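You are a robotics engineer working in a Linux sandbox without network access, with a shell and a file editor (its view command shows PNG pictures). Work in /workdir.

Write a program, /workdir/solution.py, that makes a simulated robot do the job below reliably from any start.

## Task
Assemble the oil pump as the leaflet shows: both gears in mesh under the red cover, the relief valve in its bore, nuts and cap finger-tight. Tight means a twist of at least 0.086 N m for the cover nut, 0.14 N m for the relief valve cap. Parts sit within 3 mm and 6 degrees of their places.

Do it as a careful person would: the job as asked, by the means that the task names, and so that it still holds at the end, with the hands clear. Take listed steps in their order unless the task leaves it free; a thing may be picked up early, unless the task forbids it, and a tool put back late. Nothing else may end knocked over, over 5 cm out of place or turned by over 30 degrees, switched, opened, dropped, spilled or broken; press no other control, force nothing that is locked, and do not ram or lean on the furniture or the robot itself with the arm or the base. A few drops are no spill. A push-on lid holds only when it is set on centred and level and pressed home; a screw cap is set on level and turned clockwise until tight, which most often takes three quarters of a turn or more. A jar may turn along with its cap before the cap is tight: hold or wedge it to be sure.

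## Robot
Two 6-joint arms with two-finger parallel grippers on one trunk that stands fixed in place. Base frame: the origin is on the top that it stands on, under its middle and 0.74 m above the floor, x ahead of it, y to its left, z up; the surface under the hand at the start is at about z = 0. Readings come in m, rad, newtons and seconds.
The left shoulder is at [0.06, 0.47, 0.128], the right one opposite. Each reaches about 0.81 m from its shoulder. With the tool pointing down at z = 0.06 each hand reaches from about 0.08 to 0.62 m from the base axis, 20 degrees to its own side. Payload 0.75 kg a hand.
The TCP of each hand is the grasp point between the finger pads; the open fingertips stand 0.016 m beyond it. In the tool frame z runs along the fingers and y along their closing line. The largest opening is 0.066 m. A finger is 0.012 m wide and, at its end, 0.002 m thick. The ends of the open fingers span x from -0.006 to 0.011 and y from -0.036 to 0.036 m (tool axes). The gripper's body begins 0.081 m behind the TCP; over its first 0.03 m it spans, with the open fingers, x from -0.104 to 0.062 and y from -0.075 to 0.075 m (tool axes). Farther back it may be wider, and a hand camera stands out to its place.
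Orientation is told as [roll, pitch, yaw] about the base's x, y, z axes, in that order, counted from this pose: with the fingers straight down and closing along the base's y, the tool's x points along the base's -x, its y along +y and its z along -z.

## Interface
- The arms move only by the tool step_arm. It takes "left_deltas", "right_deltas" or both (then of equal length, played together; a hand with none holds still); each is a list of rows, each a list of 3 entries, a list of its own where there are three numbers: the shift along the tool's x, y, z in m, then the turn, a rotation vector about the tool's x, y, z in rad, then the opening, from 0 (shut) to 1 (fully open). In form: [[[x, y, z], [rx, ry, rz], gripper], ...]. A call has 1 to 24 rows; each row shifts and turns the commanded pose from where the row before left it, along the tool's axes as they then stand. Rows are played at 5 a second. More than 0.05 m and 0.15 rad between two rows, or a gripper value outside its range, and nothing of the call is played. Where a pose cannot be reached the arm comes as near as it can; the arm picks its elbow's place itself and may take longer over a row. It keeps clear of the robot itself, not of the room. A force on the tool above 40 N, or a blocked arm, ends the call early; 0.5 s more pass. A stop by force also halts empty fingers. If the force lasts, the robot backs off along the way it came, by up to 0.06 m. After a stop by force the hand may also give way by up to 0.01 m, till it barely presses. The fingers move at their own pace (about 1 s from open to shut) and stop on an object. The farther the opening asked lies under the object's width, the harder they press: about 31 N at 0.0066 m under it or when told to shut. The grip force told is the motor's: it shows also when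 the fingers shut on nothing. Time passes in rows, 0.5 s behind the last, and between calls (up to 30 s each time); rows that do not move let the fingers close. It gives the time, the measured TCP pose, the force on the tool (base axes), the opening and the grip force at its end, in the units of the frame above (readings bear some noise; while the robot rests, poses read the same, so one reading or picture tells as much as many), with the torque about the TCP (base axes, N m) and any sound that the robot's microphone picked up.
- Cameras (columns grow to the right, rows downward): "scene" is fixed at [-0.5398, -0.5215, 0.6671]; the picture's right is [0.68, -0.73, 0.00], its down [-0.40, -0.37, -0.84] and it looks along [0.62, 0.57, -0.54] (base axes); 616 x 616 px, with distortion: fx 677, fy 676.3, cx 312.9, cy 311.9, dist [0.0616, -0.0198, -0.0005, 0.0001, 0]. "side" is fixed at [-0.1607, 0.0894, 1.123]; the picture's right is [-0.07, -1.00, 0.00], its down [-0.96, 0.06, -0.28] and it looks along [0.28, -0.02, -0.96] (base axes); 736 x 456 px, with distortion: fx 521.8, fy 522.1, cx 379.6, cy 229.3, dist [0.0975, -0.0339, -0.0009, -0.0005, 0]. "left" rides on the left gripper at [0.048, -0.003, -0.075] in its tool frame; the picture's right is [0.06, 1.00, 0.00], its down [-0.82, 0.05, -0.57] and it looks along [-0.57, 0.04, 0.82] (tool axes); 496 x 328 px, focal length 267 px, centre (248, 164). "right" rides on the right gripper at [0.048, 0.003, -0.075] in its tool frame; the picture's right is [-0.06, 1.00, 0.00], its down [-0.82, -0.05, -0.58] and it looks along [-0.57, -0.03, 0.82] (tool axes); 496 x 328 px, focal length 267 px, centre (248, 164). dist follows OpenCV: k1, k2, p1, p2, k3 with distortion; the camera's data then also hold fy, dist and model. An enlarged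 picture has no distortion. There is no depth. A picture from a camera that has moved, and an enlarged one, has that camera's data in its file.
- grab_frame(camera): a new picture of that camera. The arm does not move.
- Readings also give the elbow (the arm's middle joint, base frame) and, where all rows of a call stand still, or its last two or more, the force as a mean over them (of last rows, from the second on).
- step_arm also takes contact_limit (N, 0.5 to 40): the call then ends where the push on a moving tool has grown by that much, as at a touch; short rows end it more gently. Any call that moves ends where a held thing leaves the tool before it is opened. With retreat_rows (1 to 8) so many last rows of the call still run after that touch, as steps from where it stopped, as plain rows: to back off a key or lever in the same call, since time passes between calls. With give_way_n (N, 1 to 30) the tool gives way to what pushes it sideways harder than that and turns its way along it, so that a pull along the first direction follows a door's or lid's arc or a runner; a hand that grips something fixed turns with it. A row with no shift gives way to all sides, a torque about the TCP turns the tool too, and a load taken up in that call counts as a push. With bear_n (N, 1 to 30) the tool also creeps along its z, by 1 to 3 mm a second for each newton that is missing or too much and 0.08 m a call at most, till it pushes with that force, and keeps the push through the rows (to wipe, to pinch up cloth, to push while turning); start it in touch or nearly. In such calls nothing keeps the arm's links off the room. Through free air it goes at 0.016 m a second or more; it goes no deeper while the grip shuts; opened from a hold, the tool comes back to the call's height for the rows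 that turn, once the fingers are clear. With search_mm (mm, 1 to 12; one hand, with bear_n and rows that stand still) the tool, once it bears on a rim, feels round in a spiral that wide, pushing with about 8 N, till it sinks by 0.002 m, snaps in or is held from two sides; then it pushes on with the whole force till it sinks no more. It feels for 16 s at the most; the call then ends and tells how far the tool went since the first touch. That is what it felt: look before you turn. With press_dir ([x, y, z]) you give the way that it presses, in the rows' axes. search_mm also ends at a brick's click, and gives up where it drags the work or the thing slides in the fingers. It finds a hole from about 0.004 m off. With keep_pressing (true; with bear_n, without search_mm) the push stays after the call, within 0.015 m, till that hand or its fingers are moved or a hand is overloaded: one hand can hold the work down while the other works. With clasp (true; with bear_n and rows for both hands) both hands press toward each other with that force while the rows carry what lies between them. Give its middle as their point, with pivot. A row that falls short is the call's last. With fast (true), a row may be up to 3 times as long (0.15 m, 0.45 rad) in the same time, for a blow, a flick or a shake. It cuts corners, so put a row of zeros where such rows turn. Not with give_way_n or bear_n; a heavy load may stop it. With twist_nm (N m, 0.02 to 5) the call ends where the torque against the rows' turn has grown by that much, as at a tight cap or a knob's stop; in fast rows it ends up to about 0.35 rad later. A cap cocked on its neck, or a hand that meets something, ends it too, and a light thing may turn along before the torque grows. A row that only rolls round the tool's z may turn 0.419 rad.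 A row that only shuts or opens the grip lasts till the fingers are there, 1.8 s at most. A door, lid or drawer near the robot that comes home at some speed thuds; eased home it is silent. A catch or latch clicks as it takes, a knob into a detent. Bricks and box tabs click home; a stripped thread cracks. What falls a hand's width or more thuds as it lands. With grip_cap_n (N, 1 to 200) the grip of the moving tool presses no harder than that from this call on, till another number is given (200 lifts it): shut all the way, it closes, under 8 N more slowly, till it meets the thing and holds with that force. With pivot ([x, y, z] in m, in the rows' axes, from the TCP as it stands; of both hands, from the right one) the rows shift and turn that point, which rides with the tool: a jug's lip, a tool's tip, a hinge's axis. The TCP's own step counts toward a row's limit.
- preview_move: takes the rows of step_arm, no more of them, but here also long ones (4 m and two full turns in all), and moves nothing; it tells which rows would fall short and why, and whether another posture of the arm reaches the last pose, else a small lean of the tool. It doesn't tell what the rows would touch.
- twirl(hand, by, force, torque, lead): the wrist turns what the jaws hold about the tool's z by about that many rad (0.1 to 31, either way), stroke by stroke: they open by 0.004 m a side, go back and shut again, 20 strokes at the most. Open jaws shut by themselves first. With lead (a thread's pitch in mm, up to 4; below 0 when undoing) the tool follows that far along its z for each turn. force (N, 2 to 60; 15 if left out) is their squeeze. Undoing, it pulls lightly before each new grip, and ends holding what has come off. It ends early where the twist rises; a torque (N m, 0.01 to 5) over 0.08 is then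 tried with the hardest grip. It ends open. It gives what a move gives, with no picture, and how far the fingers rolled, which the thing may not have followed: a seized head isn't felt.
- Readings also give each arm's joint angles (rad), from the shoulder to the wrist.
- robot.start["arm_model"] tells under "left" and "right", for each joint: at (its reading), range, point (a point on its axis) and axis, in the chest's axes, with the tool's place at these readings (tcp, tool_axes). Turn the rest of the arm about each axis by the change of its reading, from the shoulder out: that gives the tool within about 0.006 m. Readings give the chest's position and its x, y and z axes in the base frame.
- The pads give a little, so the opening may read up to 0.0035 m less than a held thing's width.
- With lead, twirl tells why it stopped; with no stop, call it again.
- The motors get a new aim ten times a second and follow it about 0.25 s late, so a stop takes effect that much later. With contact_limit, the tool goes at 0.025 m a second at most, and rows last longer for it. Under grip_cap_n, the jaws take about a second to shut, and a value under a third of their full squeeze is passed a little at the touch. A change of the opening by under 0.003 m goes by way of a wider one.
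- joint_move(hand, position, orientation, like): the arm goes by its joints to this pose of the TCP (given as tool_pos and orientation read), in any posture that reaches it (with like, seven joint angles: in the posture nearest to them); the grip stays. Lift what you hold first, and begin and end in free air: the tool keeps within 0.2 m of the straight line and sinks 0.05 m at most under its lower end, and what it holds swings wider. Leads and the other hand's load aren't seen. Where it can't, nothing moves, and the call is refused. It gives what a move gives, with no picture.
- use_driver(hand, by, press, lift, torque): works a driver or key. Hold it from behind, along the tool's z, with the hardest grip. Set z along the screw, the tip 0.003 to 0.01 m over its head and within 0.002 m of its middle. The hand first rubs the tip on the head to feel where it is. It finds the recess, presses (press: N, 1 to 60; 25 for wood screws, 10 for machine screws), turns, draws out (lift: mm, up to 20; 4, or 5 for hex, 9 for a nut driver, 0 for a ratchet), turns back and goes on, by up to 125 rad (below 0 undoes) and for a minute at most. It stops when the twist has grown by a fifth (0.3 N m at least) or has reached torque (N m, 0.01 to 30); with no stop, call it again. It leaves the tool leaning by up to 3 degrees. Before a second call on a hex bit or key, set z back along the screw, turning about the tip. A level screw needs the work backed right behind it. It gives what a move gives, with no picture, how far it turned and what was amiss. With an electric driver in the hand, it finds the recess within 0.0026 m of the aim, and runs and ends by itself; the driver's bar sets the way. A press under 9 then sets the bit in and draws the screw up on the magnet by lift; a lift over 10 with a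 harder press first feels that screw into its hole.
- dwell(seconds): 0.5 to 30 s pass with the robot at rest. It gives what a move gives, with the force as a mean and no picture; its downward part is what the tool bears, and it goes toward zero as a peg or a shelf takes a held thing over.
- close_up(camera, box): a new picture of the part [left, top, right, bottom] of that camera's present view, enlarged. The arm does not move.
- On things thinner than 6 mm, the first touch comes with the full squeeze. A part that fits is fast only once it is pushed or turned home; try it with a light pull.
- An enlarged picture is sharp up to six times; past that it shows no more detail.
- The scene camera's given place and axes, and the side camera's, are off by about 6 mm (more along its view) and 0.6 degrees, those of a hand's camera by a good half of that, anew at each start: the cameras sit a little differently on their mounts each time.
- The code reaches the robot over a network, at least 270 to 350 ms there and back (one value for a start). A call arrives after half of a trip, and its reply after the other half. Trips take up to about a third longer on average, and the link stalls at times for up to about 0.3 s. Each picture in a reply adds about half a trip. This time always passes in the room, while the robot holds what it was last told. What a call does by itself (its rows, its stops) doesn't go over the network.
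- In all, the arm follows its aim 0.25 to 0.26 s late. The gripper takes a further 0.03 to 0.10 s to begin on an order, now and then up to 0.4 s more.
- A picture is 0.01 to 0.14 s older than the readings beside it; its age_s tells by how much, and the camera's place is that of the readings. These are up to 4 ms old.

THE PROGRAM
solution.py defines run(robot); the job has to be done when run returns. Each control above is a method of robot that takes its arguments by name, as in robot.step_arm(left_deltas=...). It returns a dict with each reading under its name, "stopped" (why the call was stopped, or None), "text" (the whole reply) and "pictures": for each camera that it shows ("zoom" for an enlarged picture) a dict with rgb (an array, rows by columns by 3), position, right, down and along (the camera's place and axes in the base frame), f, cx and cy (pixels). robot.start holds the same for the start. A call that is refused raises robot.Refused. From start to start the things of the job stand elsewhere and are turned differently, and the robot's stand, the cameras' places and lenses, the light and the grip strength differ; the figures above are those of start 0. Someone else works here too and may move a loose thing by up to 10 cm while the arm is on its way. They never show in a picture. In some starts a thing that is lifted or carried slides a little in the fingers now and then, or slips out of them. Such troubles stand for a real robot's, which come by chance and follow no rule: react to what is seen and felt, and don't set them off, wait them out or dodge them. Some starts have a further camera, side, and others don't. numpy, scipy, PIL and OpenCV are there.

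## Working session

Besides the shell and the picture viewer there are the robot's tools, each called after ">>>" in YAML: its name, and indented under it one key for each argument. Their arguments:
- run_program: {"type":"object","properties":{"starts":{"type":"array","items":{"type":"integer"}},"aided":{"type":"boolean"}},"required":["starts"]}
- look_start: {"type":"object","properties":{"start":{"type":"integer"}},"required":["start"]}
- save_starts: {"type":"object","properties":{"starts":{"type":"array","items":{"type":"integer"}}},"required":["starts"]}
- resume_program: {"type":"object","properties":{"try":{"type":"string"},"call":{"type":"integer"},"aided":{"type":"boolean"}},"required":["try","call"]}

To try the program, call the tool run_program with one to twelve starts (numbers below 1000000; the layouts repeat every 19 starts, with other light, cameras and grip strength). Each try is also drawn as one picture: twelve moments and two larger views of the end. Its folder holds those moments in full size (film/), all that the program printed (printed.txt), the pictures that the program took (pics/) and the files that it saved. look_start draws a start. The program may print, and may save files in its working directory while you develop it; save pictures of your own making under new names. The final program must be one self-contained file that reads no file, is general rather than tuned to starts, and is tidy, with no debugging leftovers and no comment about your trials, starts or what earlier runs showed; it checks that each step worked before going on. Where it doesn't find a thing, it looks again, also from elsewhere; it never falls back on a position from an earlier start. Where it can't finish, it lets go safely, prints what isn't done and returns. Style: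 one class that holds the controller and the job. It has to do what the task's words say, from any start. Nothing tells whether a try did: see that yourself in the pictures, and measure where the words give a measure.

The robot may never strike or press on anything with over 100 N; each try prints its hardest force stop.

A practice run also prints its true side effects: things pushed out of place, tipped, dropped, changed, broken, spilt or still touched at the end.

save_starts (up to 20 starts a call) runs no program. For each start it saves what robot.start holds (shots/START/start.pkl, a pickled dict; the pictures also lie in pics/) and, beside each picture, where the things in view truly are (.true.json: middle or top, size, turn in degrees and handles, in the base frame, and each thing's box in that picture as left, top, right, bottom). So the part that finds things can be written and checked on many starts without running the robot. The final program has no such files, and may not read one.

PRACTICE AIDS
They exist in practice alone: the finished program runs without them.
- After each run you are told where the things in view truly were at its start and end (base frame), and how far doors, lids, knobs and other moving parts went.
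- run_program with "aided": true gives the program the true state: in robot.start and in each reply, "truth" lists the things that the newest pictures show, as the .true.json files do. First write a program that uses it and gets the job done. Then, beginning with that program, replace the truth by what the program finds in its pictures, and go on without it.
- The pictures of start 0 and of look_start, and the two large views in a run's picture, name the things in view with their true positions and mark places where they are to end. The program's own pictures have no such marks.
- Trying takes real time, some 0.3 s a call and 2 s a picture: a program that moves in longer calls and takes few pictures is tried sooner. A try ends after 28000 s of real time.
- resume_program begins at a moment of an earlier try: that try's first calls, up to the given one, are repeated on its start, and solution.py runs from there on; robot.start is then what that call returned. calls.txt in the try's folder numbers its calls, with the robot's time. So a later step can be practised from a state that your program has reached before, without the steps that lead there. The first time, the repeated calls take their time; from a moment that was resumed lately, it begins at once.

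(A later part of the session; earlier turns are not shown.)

```bash
cd /workdir && ls && wc -l src/* && cat mk.sh full.py dbg.py && cat src/a_geom.py src/d_arm.py
```

```text
__pycache__
dbg.py
dev.py
ed.py
ev.sh
exp1.py
exp10.py
exp11.py
exp2.py
exp3.py
exp4.py
exp5.py
exp6.py
exp7.py
exp8.py
exp9.py
fake.py
fric.py
full.py
hs.py
layouts.txt
lg.sh
mk.sh
mont.py
mv.py
pics
plot.py
rect.py
runs
seg.sh
shots
skip.py
solution.py
src
start0
t1.py
t10.py
t11.py
t12.py
t13.py
t14.py
t15.py
t16.py
t17.py
t18.py
t19.py
t2.py
t3.py
t4.py
t5.py
t6.py
t7.py
t8.py
t9.py
tmp
tw.py
  110 src/a_geom.py
  282 src/b_shapes.py
  190 src/c_view.py
  291 src/d_arm.py
  141 src/e_find.py
  241 src/f_bench.py
  659 src/g_job.py
 1914 total
cat src/[a-y]_*.py dbg.py $1 > solution.py; python3 -m py_compile solution.py
def run(robot):
    j=Dev(robot)
    j.skip=0
    try:
        j.assemble()
        for a in j.arms: j.park(a)
        print('finished')
    except Exception as e: print(repr(e)); j.log(traceback.format_exc())
    j.state('end')
import pickle, time, traceback, types, sys, gzip
np.set_printoptions(precision=2, suppress=True, linewidth=200)
K = np.array([1, 1, 1, 57.3, 57.3, 57.3])
NAMES={'oil pump body':'body','drive gear':'drive','idler gear':'idler','pump cover':'cover','cover nut':'nut','relief plunger':'plunger','relief spring':'spring','relief valve cap':'cap'}
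def true_pose(t):
    k=NAMES[t['name']]; c=np.array(t['centre'])*1000
    T=upright(c[0],c[1],t['foot_top_z'][0]*1000,t['yaw']*DEG)
    if k=='body': T=T@pose((0,-11.5,0))
    return T
class Dev(PumpAssembly):
    def __init__(self, robot):
        self.reply = robot.start; self.moves = []; self.n = 0; self.t0 = time.time(); self.lf = open('log.txt', 'w'); self.last = set(); self.calls = 0
        super().__init__(robot)
    def order(self, *a, **k):
        self.calls += 1
        return super().order(*a, **k)
    def log(self, *a):
        print('%d:%.0f/%.0f' % (self.calls, self.reply['time_s'], time.time() - self.t0), *[round(float(x), 3) if isinstance(x, (float, np.floating)) else x for x in a], file=self.lf, flush=True)
    def note(self, reply):
        self.calls += 1
        for t in reply.get('truth') or ():
            key = t['name'], tuple(t['centre']), t.get('yaw'), t.get('tilt')
            if key not in self.last and t['name'] in NAMES:
                self.last.add(key); self.log('    TRUE', NAMES[t['name']], true_pose(t)[:3, 3], t['yaw'], t['tilt'])
    def show(self, name, view, part, match):
        self.n += 1
        T = match.T if name.startswith(('lost', 'onbody')) else part.T
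        self.log('#%d' % self.n, name, 'share', match.share, match.count, 'T', T[:3, 3], 'yaw %.1f tilt %.1f' % (yaw_of(T) / DEG, tilt_of(T) / DEG), 'lm', part.landmark)
        im = view.rgb[:, :, ::-1].copy()
        for u, v in view.outline(part.shape, T)[2][::2]: im[int(round(v)), int(round(u))] = (0, 255, 0)
        cv2.imwrite('v%03d_%s.jpg' % (self.n, name.replace(' ', '')), im)
    def state(self, tag):
        self.log('STATE', tag, 'cpu', time.process_time())
        for a in self.arms: self.log(a.name, a.errors[:6] * K, a.errors[6:] / DEG, a.trim[1] * 1e3, a.trim[-1] * 1e3)
        pickle.dump(self.moves, open('moves.pkl', 'wb'))
        mod = types.ModuleType(Arm.__module__); mod.__dict__.update(globals()); sys.modules[Arm.__module__] = mod
        with gzip.open('state_%d.pkl.gz' % self.calls, 'wb', 1) as f: pickle.dump({k: v for k, v in self.__dict__.items() if k not in ('robot', 'lf')}, f)
    @classmethod
    def load(cls, robot, path):
        mod = types.ModuleType(Arm.__module__); mod.__dict__.update(globals()); sys.modules[Arm.__module__] = sys.modules['<run_path>'] = mod
        j = cls.__new__(cls); j.__dict__.update(pickle.load(gzip.open(path))); j.robot = robot; j.lf = open('log.txt', 'w'); j.t0 = time.time()
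        return j
"""Assemble the oil pump: gears, cover, nuts, relief plunger, spring and cap.

Lengths are in millimetres and angles in radians; a pose is a 4x4 matrix. The
readings of the arms are too coarse for these fits, so every grasp and every
insertion is steered by matching edge models of the parts to camera pictures.
"""
import copy
import itertools

import cv2
import numpy as np
from scipy.spatial import ConvexHull, cKDTree
from scipy.spatial.transform import Rotation

DEG = np.pi / 180
EX, EY, EZ = np.eye(3)


# ------------------------------------------------------------------ geometry

def rot(vector):
    """Rotation matrix of a rotation vector."""
    return cv2.Rodrigues(np.asarray(vector, float))[0]


def rotvec(matrix):
    return Rotation.from_matrix(matrix[:3, :3]).as_rotvec()


def pose(position=(0, 0, 0), rotation=None):
    T = np.eye(4)
    T[:3, 3] = position
    if rotation is not None:
        T[:3, :3] = rotation
    return T


def upright(x, y, z=0.0, yaw=0.0):
    return pose((x, y, z), rot(EZ * yaw))


def inv(T):
    return pose(-T[:3, :3].T @ T[:3, 3], T[:3, :3].T)


def apply(T, points):
    return np.asarray(points, float) @ T[:3, :3].T + T[:3, 3]


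def unit(v):
    return v / np.maximum(np.linalg.norm(v, axis=-1, keepdims=True), 1e-9)


def nudged(T, step):
    """T shifted by step[:3] and turned about its own origin by step[3:]."""
    return pose(T[:3, 3] + step[:3], rot(step[3:]) @ T[:3, :3])


def between(A, B):
    """The step that nudges pose A into pose B."""
    return np.r_[B[:3, 3] - A[:3, 3], rotvec(B[:3, :3] @ A[:3, :3].T)]


def raised(T, height):
    return pose(EZ * height) @ T


def backed(T, distance):
    """A tool pose drawn back along the fingers."""
    return T @ pose(-EZ * distance)


def yaw_of(T):
    return np.arctan2(T[1, 0], T[0, 0])


def tilt_of(T):
    return np.arccos(np.clip(T[2, 2], -1, 1))


def wrap(angle, period=2 * np.pi):
    return (angle + period / 2) % period - period / 2


def apart(A, B):
    """Horizontal distance between the origins of two poses."""
    return np.linalg.norm(A[:2, 3] - B[:2, 3])


class Solid:
    """A convex body, given by its corners."""

    def __init__(self, corners):
        self.planes = np.unique(ConvexHull(corners).equations.round(5), axis=0)

    def outside(self, points):
        """How far points lie outside each of its faces."""
        return points @ self.planes[:, :3].T + self.planes[:, 3]

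    def hides(self, points, eye):
        start, end = self.outside(points), self.outside(eye)
        cut = start / (start - end + 1e-9)
        enter = np.where(start > end, cut, 0).max(1, initial=0)
        return enter < np.where(start < end, cut, 1).min(1, initial=1)


def corners_of(*boxes):
    return np.array([corner for box in boxes for corner in itertools.product(*box)], float)


# ------------------------------------------------------- models of the robot

FULL_GAP, TIP_Z = 66.0, 15.4
DOWN = np.diag([-1.0, 1.0, -1.0])
FINGER = [Solid(corners_of(((-2.2, 9.2), (-0.2, 2.2), (16,)), ((-16.5, 18), (3, 17), (-24,)),
                           ((-35, 26), (7, 36), (-81,)))),
          Solid(corners_of(((0, 29.5), (7, 42), (-81, -51))))]
PALM = [Solid(corners_of(box)) for box in (
    ((-35, 38), (-75, 75), (-135, -81)), ((-104, -30), (-26, 26), (-150, -81)),
    ((35, 62), (-22, 22), (-115, -68)), ((-40, 40), (-40, 40), (-230, -135)))]

# The hand as balls (x, y, z, radius), as the robot sees it when it keeps clear of itself.
HAND_BALLS = np.array([(x, side * y, z, radius) for side in (1, -1) for x, y, z, radius in (
    (2, 33.5, 0, 8), (1, 40, -42, 21), (0, 48, -86, 26), (-93, 7, -123, 17), (60, 6, -100, 1))])


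def finger_poses(gap):
    return [pose(EY * side * gap / 2, np.diag([1, side, 1])) for side in (1, -1)]


def fingers_shape(gap):
    """The edges of both fingers that the hand's camera sees, in the tool's frame."""
    s = Shape('grey', 1, 2 * np.pi, 0.6)
    for T in finger_poses(gap):
        for edge in (((8.6, 0, TIP_Z), (-1.44, 0, TIP_Z)), ((-1.44, 0, TIP_Z), (-15.3, 3.6, -24)),
                     ((8.6, 1.2, TIP_Z), (17.3, 16, -24)), ((1.7, 2.0, -1.6), (10.3, 5.8, -43.9))):
            s.line(*apply(T, edge))
    return s


def turn_between(axis, a, b):
    """The angle about an axis that takes direction a nearest to direction b."""
    return np.arctan2(np.linalg.det([axis, a, b]), a @ b - (a @ axis) * (b @ axis))


class Camera:
    """A fixed camera; errors is the estimated step from its given pose to its true one."""

    def __init__(self, name, start):
        self.name = name
        self.picture = start['pictures'][name]
        self.mount = camera_pose(self.picture)
        self.doubt = np.array([7, 7, 7, 0.01, 0.01, 0.01])
        self.errors = np.zeros(6)
        self.q = None

    def eye(self, q):
        return nudged(self.mount, self.errors)

    def slopes(self, q, point):
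        """The step of a pose seen at this point per unit of each error."""
        lever = np.cross(np.eye(3), point - self.eye(q)[:3, 3]).T
        return np.block([[np.eye(3), lever], [np.zeros((3, 3)), np.eye(3)]])


class Arm(Camera):
    """An arm with its camera: errors of the mount, of the joints' zeros, and their sag."""
    JOINTS = [0, 1, 3, 4, 5, 6]
    # A joint rests off its command by its droop and friction, which grow with its torque.
    DROOP = np.array([0, 3.6, 1.0, 0, 0, 0]) * 1e-3
    FRICTION = np.array([2.4, 0, 0, 1.2, 4.5, 3]) * 1e-3
    LOAD_FRICTION = np.array([0, 2.7, 1.7, 0, 0, 0]) * 1e-3
    GIVE = np.array([0, 1, 1, 0, 0, 0]) / 80
    LEAST_STEP = np.array([0.35, 1.4, 0.5, 0.7, 0.7, 2.0]) * 1e-3

    def __init__(self, name, start):
        super().__init__(name, start)
        model, chest = start['arm_model'][name], np.array(start['chest position']) * 1000
        self.zero, self.limits, points, axes = (np.array(model[key], float)[self.JOINTS]
                                                for key in ('at', 'range', 'point', 'axis'))
        self.points, self.axes = points * 1000 + chest.round(), unit(axes)
        self.base = self.points[1] * (1, 1, 0)
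        self.home = pose(np.array(model['tcp']) * 1000 + chest.round(),
                         rot(rotvec(np.array(model['tool_axes']).T)))
        self.doubt = np.r_[[3] * 3, [0.007] * 3, 0.015, 0.02, 0.02, 0.05, 0.04, 0.04,
                           1e-6, 0.002, 0.003, 0.012, 0.008, 1e-6]
        self.errors = np.zeros(18)
        self.read(start)
        self.mount = inv(self.chain(self.q)[0]) @ self.mount
        self.command = self.q.copy()
        self.opening = FULL_GAP
        self.way = np.ones(6)                  # the way that each joint last moved
        self.trim = {1: np.zeros(6), -1: np.zeros(6)}  # learnt part of the lead, for each way
        self.held = None
        self.hold = None                       # pose of the held part in the tool's frame
        self.width = 0.0                       # width of the held part between the pads
        self.hold_share = 1.0                  # how well that pose matched the last picture
        self.adrift = True                     # whether the command is not known exactly
        self.parked = False

    def read(self, reply):
        """Take in a reply; its joint angles and tool pose together give finer angles."""
        q = np.array(reply[self.name + '_joint angles'])[self.JOINTS]
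        turned = Rotation.from_euler('xyz', reply[self.name + '_orientation']).as_matrix()
        told = pose(np.array(reply[self.name + '_tool_pos']) * 1000, turned @ DOWN)
        T, points, axes = self.chain(q)
        weights = 1 / np.array([0.12] * 3 + [7e-4] * 3)
        slopes = np.c_[np.cross(axes, T[:3, 3] - points), axes] * weights
        self.q = q + np.linalg.solve(slopes @ slopes.T + np.eye(6) / 6e-4 ** 2,
                                     slopes @ (between(T, told) * weights))
        self.gap = reply[self.name + '_finger_gap'] * 1000
        self.torque = np.array(reply[self.name + '_torque'])

    def chain(self, q):
        """The tool's pose and the joints' points and axes for these angles."""
        R, shift = np.eye(3), np.zeros(3)
        points, axes = np.empty((2, 6, 3))
        for j, angle in enumerate(q - self.zero):
            points[j], axes[j] = R @ self.points[j] + shift, R @ self.axes[j]
            R = R @ rot(self.axes[j] * angle)
            shift = points[j] - R @ self.points[j]
        return pose(shift, R) @ self.home, points, axes

    def gravity(self, q):
        """The torque of the links' weight on each joint, in N m."""
        T, p, axes = self.chain(q)
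        moments = np.array([0 * p[0], 0.2 * p[1] + 0.6 * p[2], 0.4 * p[3], 0.3 * p[4],
                            0.47 * p[5] + 0.23 * T[:3, 3], 0 * p[5]])
        carried = np.array([2.2, 2.2, 1.4, 1.0, 0.7, 0])
        levers = np.cumsum(moments[::-1], 0)[::-1] - carried[:, None] * p
        return 9.81e-3 * (levers[:, 0] * axes[:, 1] - levers[:, 1] * axes[:, 0])

    def slant(self, q):
        """How far the true joint angles lie from the read ones."""
        return self.errors[6:12] + self.errors[12:] * self.gravity(q)

    def tool(self, q=None):
        q = self.q if q is None else q
        return self.chain(q + self.slant(q))[0]

    def lens(self):
        return nudged(self.mount, self.errors[:6])

    def eye(self, q):
        return self.tool(q) @ self.lens()

    def slopes(self, q, point):
        T, points, axes = self.chain(q + self.slant(q))
        R = T[:3, :3]
        lever = np.cross(R.T, point - apply(T, self.lens()[:3, 3])).T
        joints = np.c_[np.cross(axes, point - points), axes].T
        return np.c_[np.block([[R, lever], [0 * R, R]]), joints, joints * self.gravity(q)]

    def solve(self, T):
        """The joint readings at which the tool truly stands at T, or None."""
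        p, a, turns = self.points, self.axes, np.zeros(6)
        wrist = apply(T @ inv(self.home), p[4]) - p[1]
        upper, fore = p[2] - p[1], p[4] - p[2]
        bend = (wrist @ wrist - upper @ upper - fore @ fore) / 2 / np.sqrt((upper @ upper) * (fore @ fore))
        if abs(bend) > 0.96:
            return None
        turns[0] = turn_between(a[0], p[4] - p[1], wrist)
        bent = turn_between(a[2], upper, fore)
        turns[2] = np.sign(bent) * np.arccos(bend) - bent
        R = rot(a[0] * turns[0])
        turns[1] = turn_between(a[1], upper + rot(a[2] * turns[2]) @ fore, R.T @ wrist)
        R = R @ rot(a[1] * turns[1]) @ rot(a[2] * turns[2])
        rest = R.T @ T[:3, :3] @ self.home[:3, :3].T
        turns[3] = turn_between(a[3], a[5], rest @ a[5])
        rest = rot(-a[3] * turns[3]) @ rest
        turns[4] = turn_between(a[4], a[5], rest @ a[5])
        turns[5] = turn_between(a[5], a[4], rot(-a[4] * turns[4]) @ rest @ a[4])
        q = self.zero + turns
        reached, points, axes = self.chain(q)
        slopes = np.c_[np.cross(axes, reached[:3, 3] - points), axes].T
        q += np.linalg.lstsq(slopes, between(reached, T), rcond=None)[0]
        q = wrap(q - self.slant(q - self.errors[6:12]))
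        inside = (q > self.limits[:, 0] + 0.04) & (q < self.limits[:, 1] - 0.04)
        return q if inside.all() and q[4] > 0.25 and abs(q[3]) < 1.7 else None

    def overhang(self, q):
        """How far the elbow leans out over the bench's end, where a wall may be."""
        turned = rot(self.axes[0] * (q[0] - self.zero[0])) @ rot(self.axes[1] * (q[1] - self.zero[1]))
        return max((turned @ (self.points[2] - self.points[1]))[1] * np.sign(self.base[1]) - 38, 0)

    def leeway(self, q):
        """How far the hand is from where the robot stops it short of the arm's foot or the trunk."""
        balls = apply(self.chain(q)[0], HAND_BALLS[:, :3])
        rooms = [np.linalg.norm(np.cross(balls - (21, 0, 60), (-0.373, 0, 0.928)), axis=1) - 25]
        for middle, radius, top, rim in ((self.base, 95, 75, 24), (0 * EZ, 30, 42, 28)):
            beyond = np.c_[np.linalg.norm((balls - middle)[:, :2], axis=1) - radius, balls[:, 2] - top]
            rooms.append(np.linalg.norm(np.maximum(beyond, 0), axis=1) - rim)
        return np.min(rooms - HAND_BALLS[:, 3])

    def lead(self, q):
        """How far the command has to lie beyond q for the joints to come to rest there."""
        torque = self.gravity(q)
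        return (self.way * (self.FRICTION + self.LOAD_FRICTION * np.abs(torque)) - self.DROOP * torque
                + np.where(self.way > 0, self.trim[1], self.trim[-1]))

    def balance(self, q):
        """The command that urges no joint away from q."""
        return q - self.DROOP * self.gravity(q) + (self.trim[1] + self.trim[-1]) / 2

    def press(self, force):
        """The change of command that makes the tool bear down with this force."""
        T, points, axes = self.chain(self.q)
        return -force * np.cross(axes, T[:3, 3] - points)[:, 2] / 1000 * self.GIVE

    def solids(self, T, gap):
        """The gripper at tool pose T, as solids with their poses."""
        fingers = [(solid, T @ side) for solid in FINGER for side in finger_poses(gap)]
        return fingers + [(solid, T) for solid in PALM]


class Calibration:
    """Estimates the errors of all arms and cameras from what they have seen.

    A landmark is a part that stands upright on the table, at an unknown x, y and yaw.
    """

    def __init__(self, cameras):
        self.cameras = cameras
        self.landmarks = []
        self.sightings = []
        self.finger_sightings = []
        ends = np.cumsum([len(camera.errors) for camera in cameras])
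        self.columns = {c: np.arange(end - len(c.errors), end) for c, end in zip(cameras, ends)}
        self.doubt = np.concatenate([camera.doubt for camera in cameras])
        self.spread = np.diag(self.doubt ** 2)

    def add_landmark(self, T):
        self.landmarks.append(np.r_[T[:2, 3], yaw_of(T)])
        return len(self.landmarks) - 1

    def landmark(self, index):
        x, y, yaw = self.landmarks[index]
        return upright(x, y, 0, yaw)

    @staticmethod
    def weights(match, eye, size):
        """Whitening matrix for a match, allowing for flaws of the model and of the arm."""
        ray = np.r_[match.T[:3, 3] - eye[:3, 3], 0, 0, 0] * 0.12 / size
        spread = np.linalg.inv(match.information + np.diag([1e-4] * 3 + [0.1] * 3))
        spread = 2 * spread + np.outer(ray, ray) + np.diag([0.3 ** 2] * 3 + [(0.002 + 0.08 / size) ** 2] * 3)
        return np.linalg.inv(np.linalg.cholesky(spread))

    def add(self, camera, eye, match, size, index):
        """Take in a match; it opens a new landmark unless it agrees with that of this index."""
        weights = self.weights(match, eye, size)
        if index is not None:
            misfit = between(match.T, self.landmark(index))
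            spread = self.expected(camera, index) + np.linalg.inv(weights.T @ weights)
            if misfit @ np.linalg.solve(spread, misfit) > 40:
                index = None
        if index is None:
            index = self.add_landmark(match.T)
        self.sightings.append((camera, camera.q, inv(eye) @ match.T, weights, index))
        self.solve()
        return index

    def add_fingers(self, arm, match):
        self.finger_sightings.append((arm, inv(arm.lens()) @ match.T, self.weights(match, arm.lens(), 40)))
        self.solve()

    def slopes(self, camera, q, point, index):
        which = np.r_[self.columns[camera], len(self.doubt) + 3 * index + np.arange(3)]
        return which, np.c_[camera.slopes(q, point), -np.eye(6)[:, [0, 1, 5]]]

    def expected(self, camera, index):
        """The covariance of a landmark's pose as this camera would see it now."""
        which, slopes = self.slopes(camera, camera.q, self.landmark(index)[:3, 3], index)
        return slopes @ self.spread[np.ix_(which, which)] @ slopes.T

    def solve(self, rounds=2):
        loose = np.zeros(3 * len(self.landmarks))
        prior = np.r_[self.doubt ** -2, loose + 1e-4]
        for _ in range(rounds):
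            terms = []
            for arm, seen, weights in self.finger_sightings:
                slopes = np.eye(6)
                slopes[:3, 3:] = np.cross(np.eye(3), -arm.lens()[:3, 3]).T
                terms.append((self.columns[arm][:6], slopes, between(arm.lens() @ seen, np.eye(4)), weights))
            for camera, q, seen, weights, index in self.sightings:
                T = camera.eye(q) @ seen
                terms.append((*self.slopes(camera, q, T[:3, 3], index), between(T, self.landmark(index)), weights))
            normal = np.diag(prior)
            pull = -prior * np.concatenate([camera.errors for camera in self.cameras] + [loose])
            for which, slopes, misfit, weights in terms:
                slopes, misfit = weights @ slopes, weights @ misfit
                trust = 1 / np.sqrt(1 + misfit @ misfit / 12)
                normal[np.ix_(which, which)] += trust * slopes.T @ slopes
                pull[which] += trust * slopes.T @ misfit
            self.spread = np.linalg.inv(normal)
            step = self.spread @ pull
            for camera in self.cameras:
                camera.errors += step[self.columns[camera]]
            for landmark, change in zip(self.landmarks, step[len(self.doubt):].reshape(-1, 3)):
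                landmark += change
```

```bash
cd /workdir && cat src/e_find.py src/f_bench.py
```

```text
# ------------------------------------------------------------- finding things

def sheet(x, up):
    """A point of the leaflet's face, by its x and its share of the way up."""
    return np.array([x, -96 + 139 * up, 265 * up])


def leaflet_shape():
    s = Shape('white', 1, 2 * np.pi, 4)
    for up in (0, 0.32, 0.61, 1):
        s.line(sheet(-210, up), sheet(210, up))
    for x, top in ((-210, 1), (0, 0.9), (210, 1)):
        s.line(sheet(x, 0), sheet(x, top))
    return s


LEAFLET = leaflet_shape()
LEAFLET_POINTS = np.array([point for x in np.linspace(-210, 210, 29) for up in np.linspace(0, 1, 21)
                           for point in (sheet(x, up), (x, 192 * up - 96, 0))])
WHOLE_VIEW = None
BENCH_CELLS = np.mgrid[-60:450:10, -540:541:10, 0:1].reshape(3, -1).T.astype(float)


def colour_masks(view):
    """Sort the pixels by how they differ from the green bench around them."""
    r, g, b = cv2.split(np.log(cv2.GaussianBlur(view.rgb.astype(np.float32), (0, 0), 1.0) + 6))
    tones = np.dstack([r - g, b - g, g])
    u, v = view.project(BENCH_CELLS[view.open_to(BENCH_CELLS)]).astype(int).T
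    samples = tones[v, u] if len(u) > 20 else tones[::8, ::8].reshape(-1, 3)
    tones -= np.median(samples[samples[:, 0] <= np.percentile(samples[:, 0], 40)], axis=0)
    green = cv2.erode(np.float32((tones[..., 0] < 0.15) & (tones[..., 1] < 0.2)), None, iterations=2)
    window = (int(60 * view.scale(view.on_plane(view.size / 2, 0))) + 9,) * 2
    tones -= cv2.blur(tones * green[..., None], window) / (cv2.blur(green, window)[..., None] + 0.01)
    red, blue, light = cv2.split(tones)
    masks = {'red': (red > 0.65) & (red + 1.2 * blue > 0.4),
             'brass': (red > 0.3) & (blue < -0.15) & (red + 1.2 * blue <= 0.4),
             'blue': blue > 0.25,
             'white': (red > 0.15) & (light > 0.15) & (red < 0.65),
             'thing': (red + 0.1 * np.abs(light) > 0.13) | (blue > 0.2)}
    masks['grey'] = masks['thing'] & ~(masks['red'] | masks['brass'] | masks['blue'])
    return masks


def find_leaflet(view):
    """Match the leaflet, by its white rim and its three red drawings."""
    masks = colour_masks(view)
    white, red = (cv2.blur(masks[name].astype(np.float32), (5, 5)) for name in ('white', 'red'))
    probes = [(red, x, up, 4) for x, up in ((150, 0.78), (-100, 0.19), (100, 0.13))]
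    for rim, weight in ((-10, 1), (14, -1)):
        probes += [(white, x, up, weight) for x in (-180, -30, 30, 180) for up in (-rim / 300, 1 + rim / 300)]
        probes += [(white, side * (210 + rim), up, weight) for side in (1, -1) for up in (0.1, 0.28, 0.45, 0.75)]
    cells = np.mgrid[-800:900:8, -900:900:8].transpose(1, 2, 0).astype(float)
    maps = [weight * cv2.remap(mask, view.project(np.insert(cells, 2, 265 * up, 2)).astype(np.float32),
                               None, cv2.INTER_LINEAR) for mask, _, up, weight in probes]
    tries = []
    for yaw in np.arange(0, 360, 3) * DEG:
        offsets = (apply(upright(0, 0, 0, yaw), [sheet(*probe[1:3]) for probe in probes]) / 8).round().astype(int)
        total = sum(m[35 + i:i - 35, 35 + j:j - 35] for m, (i, j, _) in zip(maps, offsets))
        i, j = np.unravel_index(total.argmax(), total.shape)
        tries.append((total.max(), upright(*cells[i + 35, j + 35], 0, yaw)))
    score, T = max(tries, key=lambda t: t[0])
    match = refine(LEAFLET, T, [view], [20, 20, 8, 0.01, 0.01, 0.1], (16, 10, 6, 4))
    match.score = score  #DBG
    return match if score > 10 else Match(T)


def blots(view, mask):
    """The patches of a mask that nothing known explains: their middles and sizes in pixels."""
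    mask = cv2.morphologyEx(np.uint8(mask), cv2.MORPH_OPEN, np.ones((3, 3), np.uint8))
    pixels = np.argwhere(mask[::2, ::2])[:, ::-1] * 2
    points = view.on_plane(pixels, -0.5)
    keep = ((points > BENCH_CELLS.min(0) - 20) & (points < BENCH_CELLS.max(0) + 20)).all(1)
    keep[keep] = view.open_to(points[keep])
    left = np.zeros_like(mask[::2, ::2])
    left[tuple(pixels[keep].T[::-1] // 2)] = 1
    _, _, stats, middles = cv2.connectedComponentsWithStats(cv2.erode(left, np.ones((2, 2), np.uint8)))
    found = []
    for (*_, width, height, count), pixel in zip(stats[1:], 2 * middles[1:] - 1):
        area = 4 * (count + width + height)
        if area > 40 * view.scale(view.on_plane(pixel, 10)) ** 2 and count > 0.22 * width * height:
            found.append((pixel, area))
    return sorted(found, key=lambda blot: -blot[1])


def overlap(view, masks, shape, T):
    """How well a shape at T covers pixels of its colour, with none round it, and how many."""
    corners = view.project(apply(T, shape.edges[::5, :3]))
    step = int(np.ptp(corners, axis=0).max() / 40) + 1
    left, top = np.maximum(corners.min(0) - 7 * step, 0).astype(int)
    right, bottom = np.minimum(corners.max(0) + 7 * step, view.size).astype(int)
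    if right <= left or bottom <= top:
        return 0.0, 0.0
    v, u = np.mgrid[top:bottom:step, left:right:step]
    eye = view.T[:3, 3]
    points = eye + view.rays(np.c_[u.ravel(), v.ravel()]) * np.linalg.norm(apply(T, EZ * shape.height / 2) - eye)
    seen = view.open_to(points).reshape(u.shape)
    inside = shape.hides(apply(inv(T), 2 * points - eye), apply(inv(T), eye)).reshape(u.shape)
    away = cv2.distanceTransform(np.uint8(~inside), cv2.DIST_L2, 3)
    rim, filled = seen & (away > 1.5) & (away < 6), (masks['thing'][v, u] * 1.0 + masks[shape.colour][v, u]) / 2
    if (seen & inside).sum() <= 0.6 * inside.sum() or not rim.any():
        return 0.0, 0.0
    return filled[seen & inside].mean() - filled[rim].mean(), filled[seen & inside].sum() * step ** 2


def recognise(view, ray, parts):
    """The part that best explains the thing along a ray, and its match; None if none does."""
    masks, pixel = colour_masks(view), view.project(view.T[:3, 3] + 100 * ray)
    best = -np.inf, None, None
    for part, tilt in [(part, tilt) for part in parts for tilt in RESTS.get(part.kind, [0])]:
        shape, tries = part.shape, []
        period = 2 * np.pi if tilt % 180 else shape.period
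        for yaw in np.arange(0, period + 0.01, min(4 / shape.reach, 0.17)):
            T = part.resting(tilt, yaw)
            height = part.middle(T)[2]
            guess = upright(*view.on_plane(pixel, height)[:2]) @ T
            score, shift = view.slide(shape, guess, 6 + shape.reach / 2, 0.4 + shape.reach / 60)
            tries.append((score, upright(*view.on_plane(pixel + shift, height)[:2]) @ T))
        for score, T in sorted(tries, key=lambda t: -t[0])[:2]:
            match = locate(view, shape, T, 3, 1.3 if tilt else 0) if score > 0.17 else Match(T)
            if match.share > 0.57 and abs(tilt_of(match.T) - tilt * DEG) < 0.25:
                fill, area = overlap(view, masks, shape, match.T)
                merit = 2 * score + match.share + fill
                rank = merit + np.log(match.share * match.count * (area + 1) ** 2) - tilt / 600
                match.parts = score, match.share, fill, merit  #DBG
                if merit > 1.8 and score > 0.2 and rank > best[0]:
                    best = rank, part, match
    return best[1:]


def bench_end(view, side):
    """How far out on one side the bench ends, and how much warmer the colour is beyond it."""
    points = np.mgrid[280:440:8, 470:800:5, 0:1].reshape(3, -1).T * (1.0, side, 1)
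    points = points[view.open_to(points)]
    u, v = view.project(points).astype(int).T
    r, g, b = np.log(cv2.blur(view.rgb, (3, 3))[v, u] + 6.0).T
    out = np.abs(points[:, 1])
    off = r - g > np.median((r - g)[out < 520]) + 0.12
    end = max(range(520, 720, 5), key=lambda end: (off == (out >= end)).sum())
    return end, np.median((r - b)[out > end + 30]) - np.median((r - b)[out < 520])


# ---------------------------------------------------------- model of the bench

# Where each kind can be gripped: x and z of the pads' middle, width, turn between grips, cost.
GEAR_GRIPS = [(0, 43, 13, 18, 0), (0, 25, 41, 36, 40), (0, 7, 13, 18, 50)]
GRIPS = {'body': [(POCKET_X, 43, 58.7, 180, 0), (-POCKET_X, 43, 58.7, 180, 0)],
         'drive': GEAR_GRIPS, 'idler': GEAR_GRIPS,
         'cover': [(2, 8, 56.5, 180, 0), (POCKET_X, 20.5, 22, 15, 25)],
         'nut': [(0, 8, 14, 10, 0), (0, 1, 19, 15, 45)],
         'plunger': [(0, 32.5, 6.4, 15, 0), (0, 9, 13.6, 15, 30)],
         'spring': [(0, 24, 12, 15, 0), (0, 14, 12, 15, 30)],
         'cap': [(0, 20, 27, 10, 0), (0, 6, 27, 30, 30)]}
PAD_Z = 11.0
# Each thread's pitch, the length over which it runs down, and the twist that counts as tight.
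THREADS = {'nut': (1.2, 7.2, 0.086), 'cap': (1.5, 6.0, 0.14)}
# The leaflet's steps: the part, its seat in the body's frame, how far over that it begins to engage.
STEPS = [('drive', upright(-POCKET_X, 0, POCKET_Z - TEETH_Z0), 22),
         ('idler', upright(POCKET_X, 0, POCKET_Z - TEETH_Z0), 22),
         ('cover', upright(0, 0, DECK_Z), 34),
         ('nut', upright(STUD_X, 0, DECK_Z + COVER_Z), 15),
         ('nut', upright(-STUD_X, 0, DECK_Z + COVER_Z), 15),
         ('plunger', upright(0, TOWER_Y, 34), 24),
         ('spring', upright(0, TOWER_Y, 48), 22),
         ('cap', upright(0, TOWER_Y, 48), 29)]


def tube(radius, start, end):
    """Points on the surface of a column."""
    centres = np.linspace(start, end, int(np.linalg.norm(np.subtract(end, start)) / 15) + 2)
    circle = np.pad(ring(radius, corners=int(radius / 2.5) + 4), ((0, 0), (0, 1)))
    return (centres[:, None] + circle).reshape(-1, 3)


class Grip:
    """A pose G of the tool in a part's frame."""

    def __init__(self, G, width, cost=0.0):
        self.G, self.width, self.cost = G, width, cost
        self.wide = min(width + 12, FULL_GAP)


def grips_of(part, leans, dearest=np.inf, shifts=(0,)):
    """The grips, leaning by these degrees and so far off centre, that touch with the pads alone."""
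    pads, grips = pose((0 if part.kind in THREADS else -3, 0, -PAD_Z)), []
    for x, z, across, step, cost in GRIPS[part.kind]:
        for turn, lean, shift in itertools.product(range(0, 360, step), leans, shifts):
            skew = abs(wrap(turn, 60)) if part.kind in THREADS and z > 2 else 0
            width = across * np.cos((30 - skew) * DEG) / np.cos(30 * DEG)
            G = upright(x, 0, z, turn * DEG) @ pose(EX * shift, rot(EY * lean * DEG) @ DOWN) @ pads
            inside = (FINGER[0].outside(apply(inv(G @ side), part.cloud)).max(1).min() < 0
                      for side in finger_poses(width + 1) + finger_poses(width + 10))
            price = cost + 40 * bool(skew) + 6 * abs(shift)
            if price <= dearest and abs(shift) < 0.7 * width and not any(inside):
                grips.append(Grip(G, width, price + 20 * bool(lean) + 0.5 * abs(lean)))
    return grips


class Bench:
    """What stands on the bench, and the poses and routes that keep clear of it."""

    def __init__(self, arms):
        self.arms = arms
        self.parts = [Part(kind) for kind in [*SHAPES, 'nut']]
        self.body = self.parts[0]
        self.fixtures = {}  # points on the things that stay, and the margin to keep from them
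        self.screens = []   # the same things as solids that block the view
        self.letdowns = []  # the arms and tool poses with which a try has failed
        self.set_fixture('foot', tube(48, (0, 0, 0), (0, 0, 60)), 7)
        self.set_fixture('trunk', tube(22, (0, 0, 60), (-125, 0, 460)), 7)
        for arm, (radius, height) in itertools.product(arms, ((100, 12), (62, 85), (38, 160))):
            self.set_fixture((arm.name, radius), tube(radius, arm.base, arm.base + height * EZ), 6)

    def set_fixture(self, name, points, margin):
        self.fixtures[name] = points, margin
        self.screens = [(Solid(corners), np.eye(4)) for corners, _ in self.fixtures.values()]

    def known(self, but=()):
        return [part for part in self.parts if part.T is not None and part not in but]

    def obstacles(self, but=()):
        """Points on everything except these parts, and the margin to keep from each."""
        clouds = list(self.fixtures.values())
        clouds += [(apply(part.T, part.cloud), 0 if part.seat is not None or part is self.body else 2)
                   for part in self.known(but)]
        return np.vstack([np.c_[points, np.full(len(points), margin)] for points, margin in clouds])

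    def clearance(self, arm, T, gap, obstacles, load=None):
        """The room left round the gripper at tool pose T, and round the load in it."""
        solids = arm.solids(T, gap) + ([(load.solid, T @ arm.hold)] if load else [])
        near = obstacles[np.linalg.norm(obstacles[:, :3] - apply(T, -80 * EZ), axis=1) < 190]
        room = min(apply(T, corners_of(((-104, 62), (-26, 26), (-75,)), ((0,), (-75, 75), (-81,))))[:, 2].min() - 6, 40)
        tips = apply(T, corners_of(((-1.5, 8.6), (-gap / 2 - 2, gap / 2 + 2), (TIP_Z,))))[:, 2].min()
        room = min(room, 5 * tips)
        for solid, at in solids if len(near) else ():
            room = min(room, (solid.outside(apply(inv(at), near[:, :3])).max(1) - near[:, 3]).min())
        return room

    def pose_cost(self, arm, T, gap, obstacles, approach):
        """How awkward it is to come to tool pose T from another; infinite if it cannot be done."""
        q, before = arm.solve(T), arm.solve(approach)
        if q is None or before is None or min(q[2], before[2]) < 0.75:
            return np.inf
        leeway = min(map(arm.leeway, (q, (q + before) / 2, before))) - 3
        room = self.clearance(arm, T, gap, obstacles)
        if min(room, leeway) < 0:
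            return np.inf
        high = obstacles[obstacles[:, 3] > 2]
        roomy = min(self.clearance(arm, at, gap, high) for at in (T, approach))
        reach = np.linalg.norm((backed(T, 200)[:3, 3] - arm.base)[:2])
        facing = 0 if self.body.T is None or apart(T, self.body.T) > 70 else (inv(T) @ self.body.T)[0, 3]
        letdowns = sum(other is arm and np.linalg.norm(between(T, at) * (1, 1, 1, 40, 40, 40)) < 20
                       for other, at in self.letdowns)
        faults = (4 * (5 - room), 0.5 * (25 - roomy), 2 * (12 - leeway), 0.15 * (reach - 480),
                  0.15 * (190 - reach), 20 * (abs(q[5]) - 2.6), 30 * (0.6 - q[4]), abs(q[5]),
                  2 * arm.overhang(before), 0.1 * facing + 7, 15 * letdowns)
        return np.maximum(faults, 0).sum() if roomy > 0 else np.inf

    def lifted(self, arm, T, height):
        """The joint angles for a pose over T, drawn in or out as far as the reach demands."""
        outward = unit((T[:3, 3] - arm.base) * (1, 1, 0))
        options = []
        for shift in (0, -20, 20, -45, 45, -80, 80):
            q = arm.solve(pose(outward * shift + EZ * height) @ T)
            if q is not None and q[2] > 0.6 and arm.leeway(q) > 2:
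                options.append(q)
                if not arm.overhang(q) or height < 50:
                    break
        return min(options, key=arm.overhang, default=None)

    @staticmethod
    def stride(a, b):
        """The number of rows that it takes from one set of joint angles to another."""
        change = np.abs(b - a)
        return max(np.linalg.norm(change[:3] * (15, 13, 11)), 7.5 * (change[0] + change[3] + change[5]), 7 * change[4])

    def route(self, arm, goal):
        """Joint waypoints from where the arm is to the goal that keep clear of everything."""
        obstacles = self.obstacles([arm.held])
        gap = max(arm.gap, arm.opening)
        start, end = arm.tool(), arm.tool(goal)

        def room(q):
            T = arm.tool(q)
            lowest = apply(T @ arm.hold, arm.held.cloud)[:, 2].min() if arm.held else T[2, 3] - TIP_Z
            return min(lowest, arm.leeway(q), self.clearance(arm, T, gap, obstacles, arm.held))

        def clear(a, b):
            key = a.tobytes() + b.tobytes()
            if key not in checked:
                steps = np.linspace(a, b, int(2 * self.stride(a, b)) + 2)
                checked[key] = all(room(q) > min(12, *[r - 2 + 3 * self.stride(q, e) for e, r in ends])
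                                   for q in steps)
            return checked[key]

        checked, ends = {}, [(q, room(q)) for q in (arm.q, goal)]
        ups, downs = ([q] + [self.lifted(arm, T, h) for h in (35, 75, 120, 190)]
                      for q, T in ((arm.q, start), (goal, end)))
        random = np.random.default_rng(0)
        for detours in (0, 12, 60):
            vias = [] if detours else [None]
            while len(vias) < detours:
                place = start[:3, 3] + random.random() * (end - start)[:3, 3] + random.normal(0, 90, 3)
                place[0], place[2] = np.clip(place[0], 0, 420), random.uniform(130, 280)
                via = arm.solve(pose(place, DOWN))
                if via is not None:
                    via[5] = arm.q[5] + (goal - arm.q)[5] * random.choice([0, 1, random.uniform(-0.5, 1.5)])
                    vias += [via] * int(abs(via[5]) < 3)
            routes = [[q for q in (arm.q, up, via, down, goal) if q is not None]
                      for up, via, down in itertools.product(ups, vias, downs)]
            overhangs = {id(q): arm.overhang(q) / 4 for q in ups + vias + downs if q is not None}
            for waypoints in sorted(routes, key=lambda r: sum(map(self.stride, r, r[1:])) + max(overhangs[id(q)] for q in r)):
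                if all(map(clear, waypoints, waypoints[1:])):
                    return waypoints
        return None

    def lookouts(self):
        """Poses high over the bench: the arm, the tool's pose and the cells that its camera sees."""
        obstacles, found = self.obstacles(), []
        for arm, bearing, reach, yaw in itertools.product(self.arms, (5, 30, 55, 80), (275, 380), range(0, 360, 45)):
            place = arm.base + rot(-EZ * np.sign(arm.base[1]) * bearing * DEG) @ (reach, 0, 230)
            T = upright(*place, yaw * DEG) @ pose(rotation=DOWN)
            if self.pose_cost(arm, T, FULL_GAP, obstacles, T) < 10:
                view = View(arm.picture, T @ arm.lens(), arm.solids(T, FULL_GAP)[:4] + self.screens)
                near = np.linalg.norm(BENCH_CELLS - view.T[:3, 3], axis=1) < 480
                found.append((arm, T, near & view.open_to(BENCH_CELLS) & view.open_to(BENCH_CELLS + 70 * EZ)))
        return found

    def cheapest(self, part, arms, grips, source, targets, rise):
        """The best (cost, arm, grip, target) for taking a part from a pose, or from the hand."""
        obstacles, costs = self.obstacles([part]), {}

        def cost(arm, T, gap, approach):
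            key = arm.name, gap, (T * (20, 20, 20, 1) + 0.123).round().astype(int).tobytes()
            if key not in costs:
                costs[key] = self.pose_cost(arm, T, gap, obstacles, approach) if T[2, 2] < -0.4 else np.inf
            return costs[key]

        best = np.inf, None, None, None
        for grip, arm in itertools.product(sorted(grips, key=lambda grip: grip.cost), arms):
            taking = grip.cost
            if source is not None and taking < best[0]:
                T = source @ grip.G
                taking += cost(arm, T, grip.wide, backed(T, 35)) + 40 * abs(T[2, 1]) if abs(T[2, 1]) < 0.7 else np.inf
            for target in targets if taking < best[0] else ():
                T = target @ grip.G
                total = taking + cost(arm, T, grip.width + 6, raised(T, rise))
                if total < best[0]:
                    best = total, arm, grip, target
        return best

    def sweep(self, part, place, obstacles):
        """The best (cost, arm, first tool pose, angle) of a stroke that turns a part at this place."""
        grip = grips_of(part, [0], 0)[0]
        poses = [upright(*place, -k * 6 * DEG) @ grip.G for k in range(60)]
        best = np.inf, None, None, None
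        for arm in self.arms:
            costs = [self.pose_cost(arm, T, 1.16 * grip.width + 4, obstacles, raised(T, 35)) for T in poses]
            rolls = [arm.solve(T)[5] if cost < np.inf else 0 for T, cost in zip(poses, costs)]
            for first, flats in itertools.product(range(60), range(1, 6)):
                span = np.arange(first - 1, first + 10 * flats + 1) % 60
                cost = np.take(costs, span).mean() + 0.2 * np.take(costs, span).max() + 80 / flats
                if cost < best[0] and np.abs(np.diff(np.take(rolls, span))).max() < 1:
                    best = cost, arm, poses[first], flats * np.pi / 3
        return best

    def free_spots(self, part, tilt):
        """Poses for setting a part down in the open, handy for its own side and for the body's."""
        low = self.obstacles([part])
        spots = np.mgrid[80:241:20, -300:301:20].reshape(2, -1).T
        room = cKDTree(low[low[:, 2] < 120, :2]).query(spots)[0] - np.ptp(part.box, axis=1)[:3 if tilt else 2].max() / 2
        cost = np.where(room < 14, np.inf, 0.03 * np.linalg.norm(spots - part.T[:2, 3], axis=1) - np.minimum(room, 50))
        for T in (part.T, self.body.T):
            base = min((arm.base[:2] for arm in self.arms), key=lambda base: np.linalg.norm(base - T[:2, 3]))
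            reach = np.linalg.norm(spots - base, axis=1)
            cost += np.maximum(np.abs(reach - 360) - 80, 0) ** 2 / 200
        chosen = []
        while len(chosen) < 4 and cost.min() < np.inf:
            chosen.append(spots[cost.argmin()])
            cost[np.linalg.norm(spots - chosen[-1], axis=1) < 45] = np.inf
        return [upright(*spot) @ part.resting(tilt, yaw) for spot in chosen for yaw in np.arange(12) * 30 * DEG]
```

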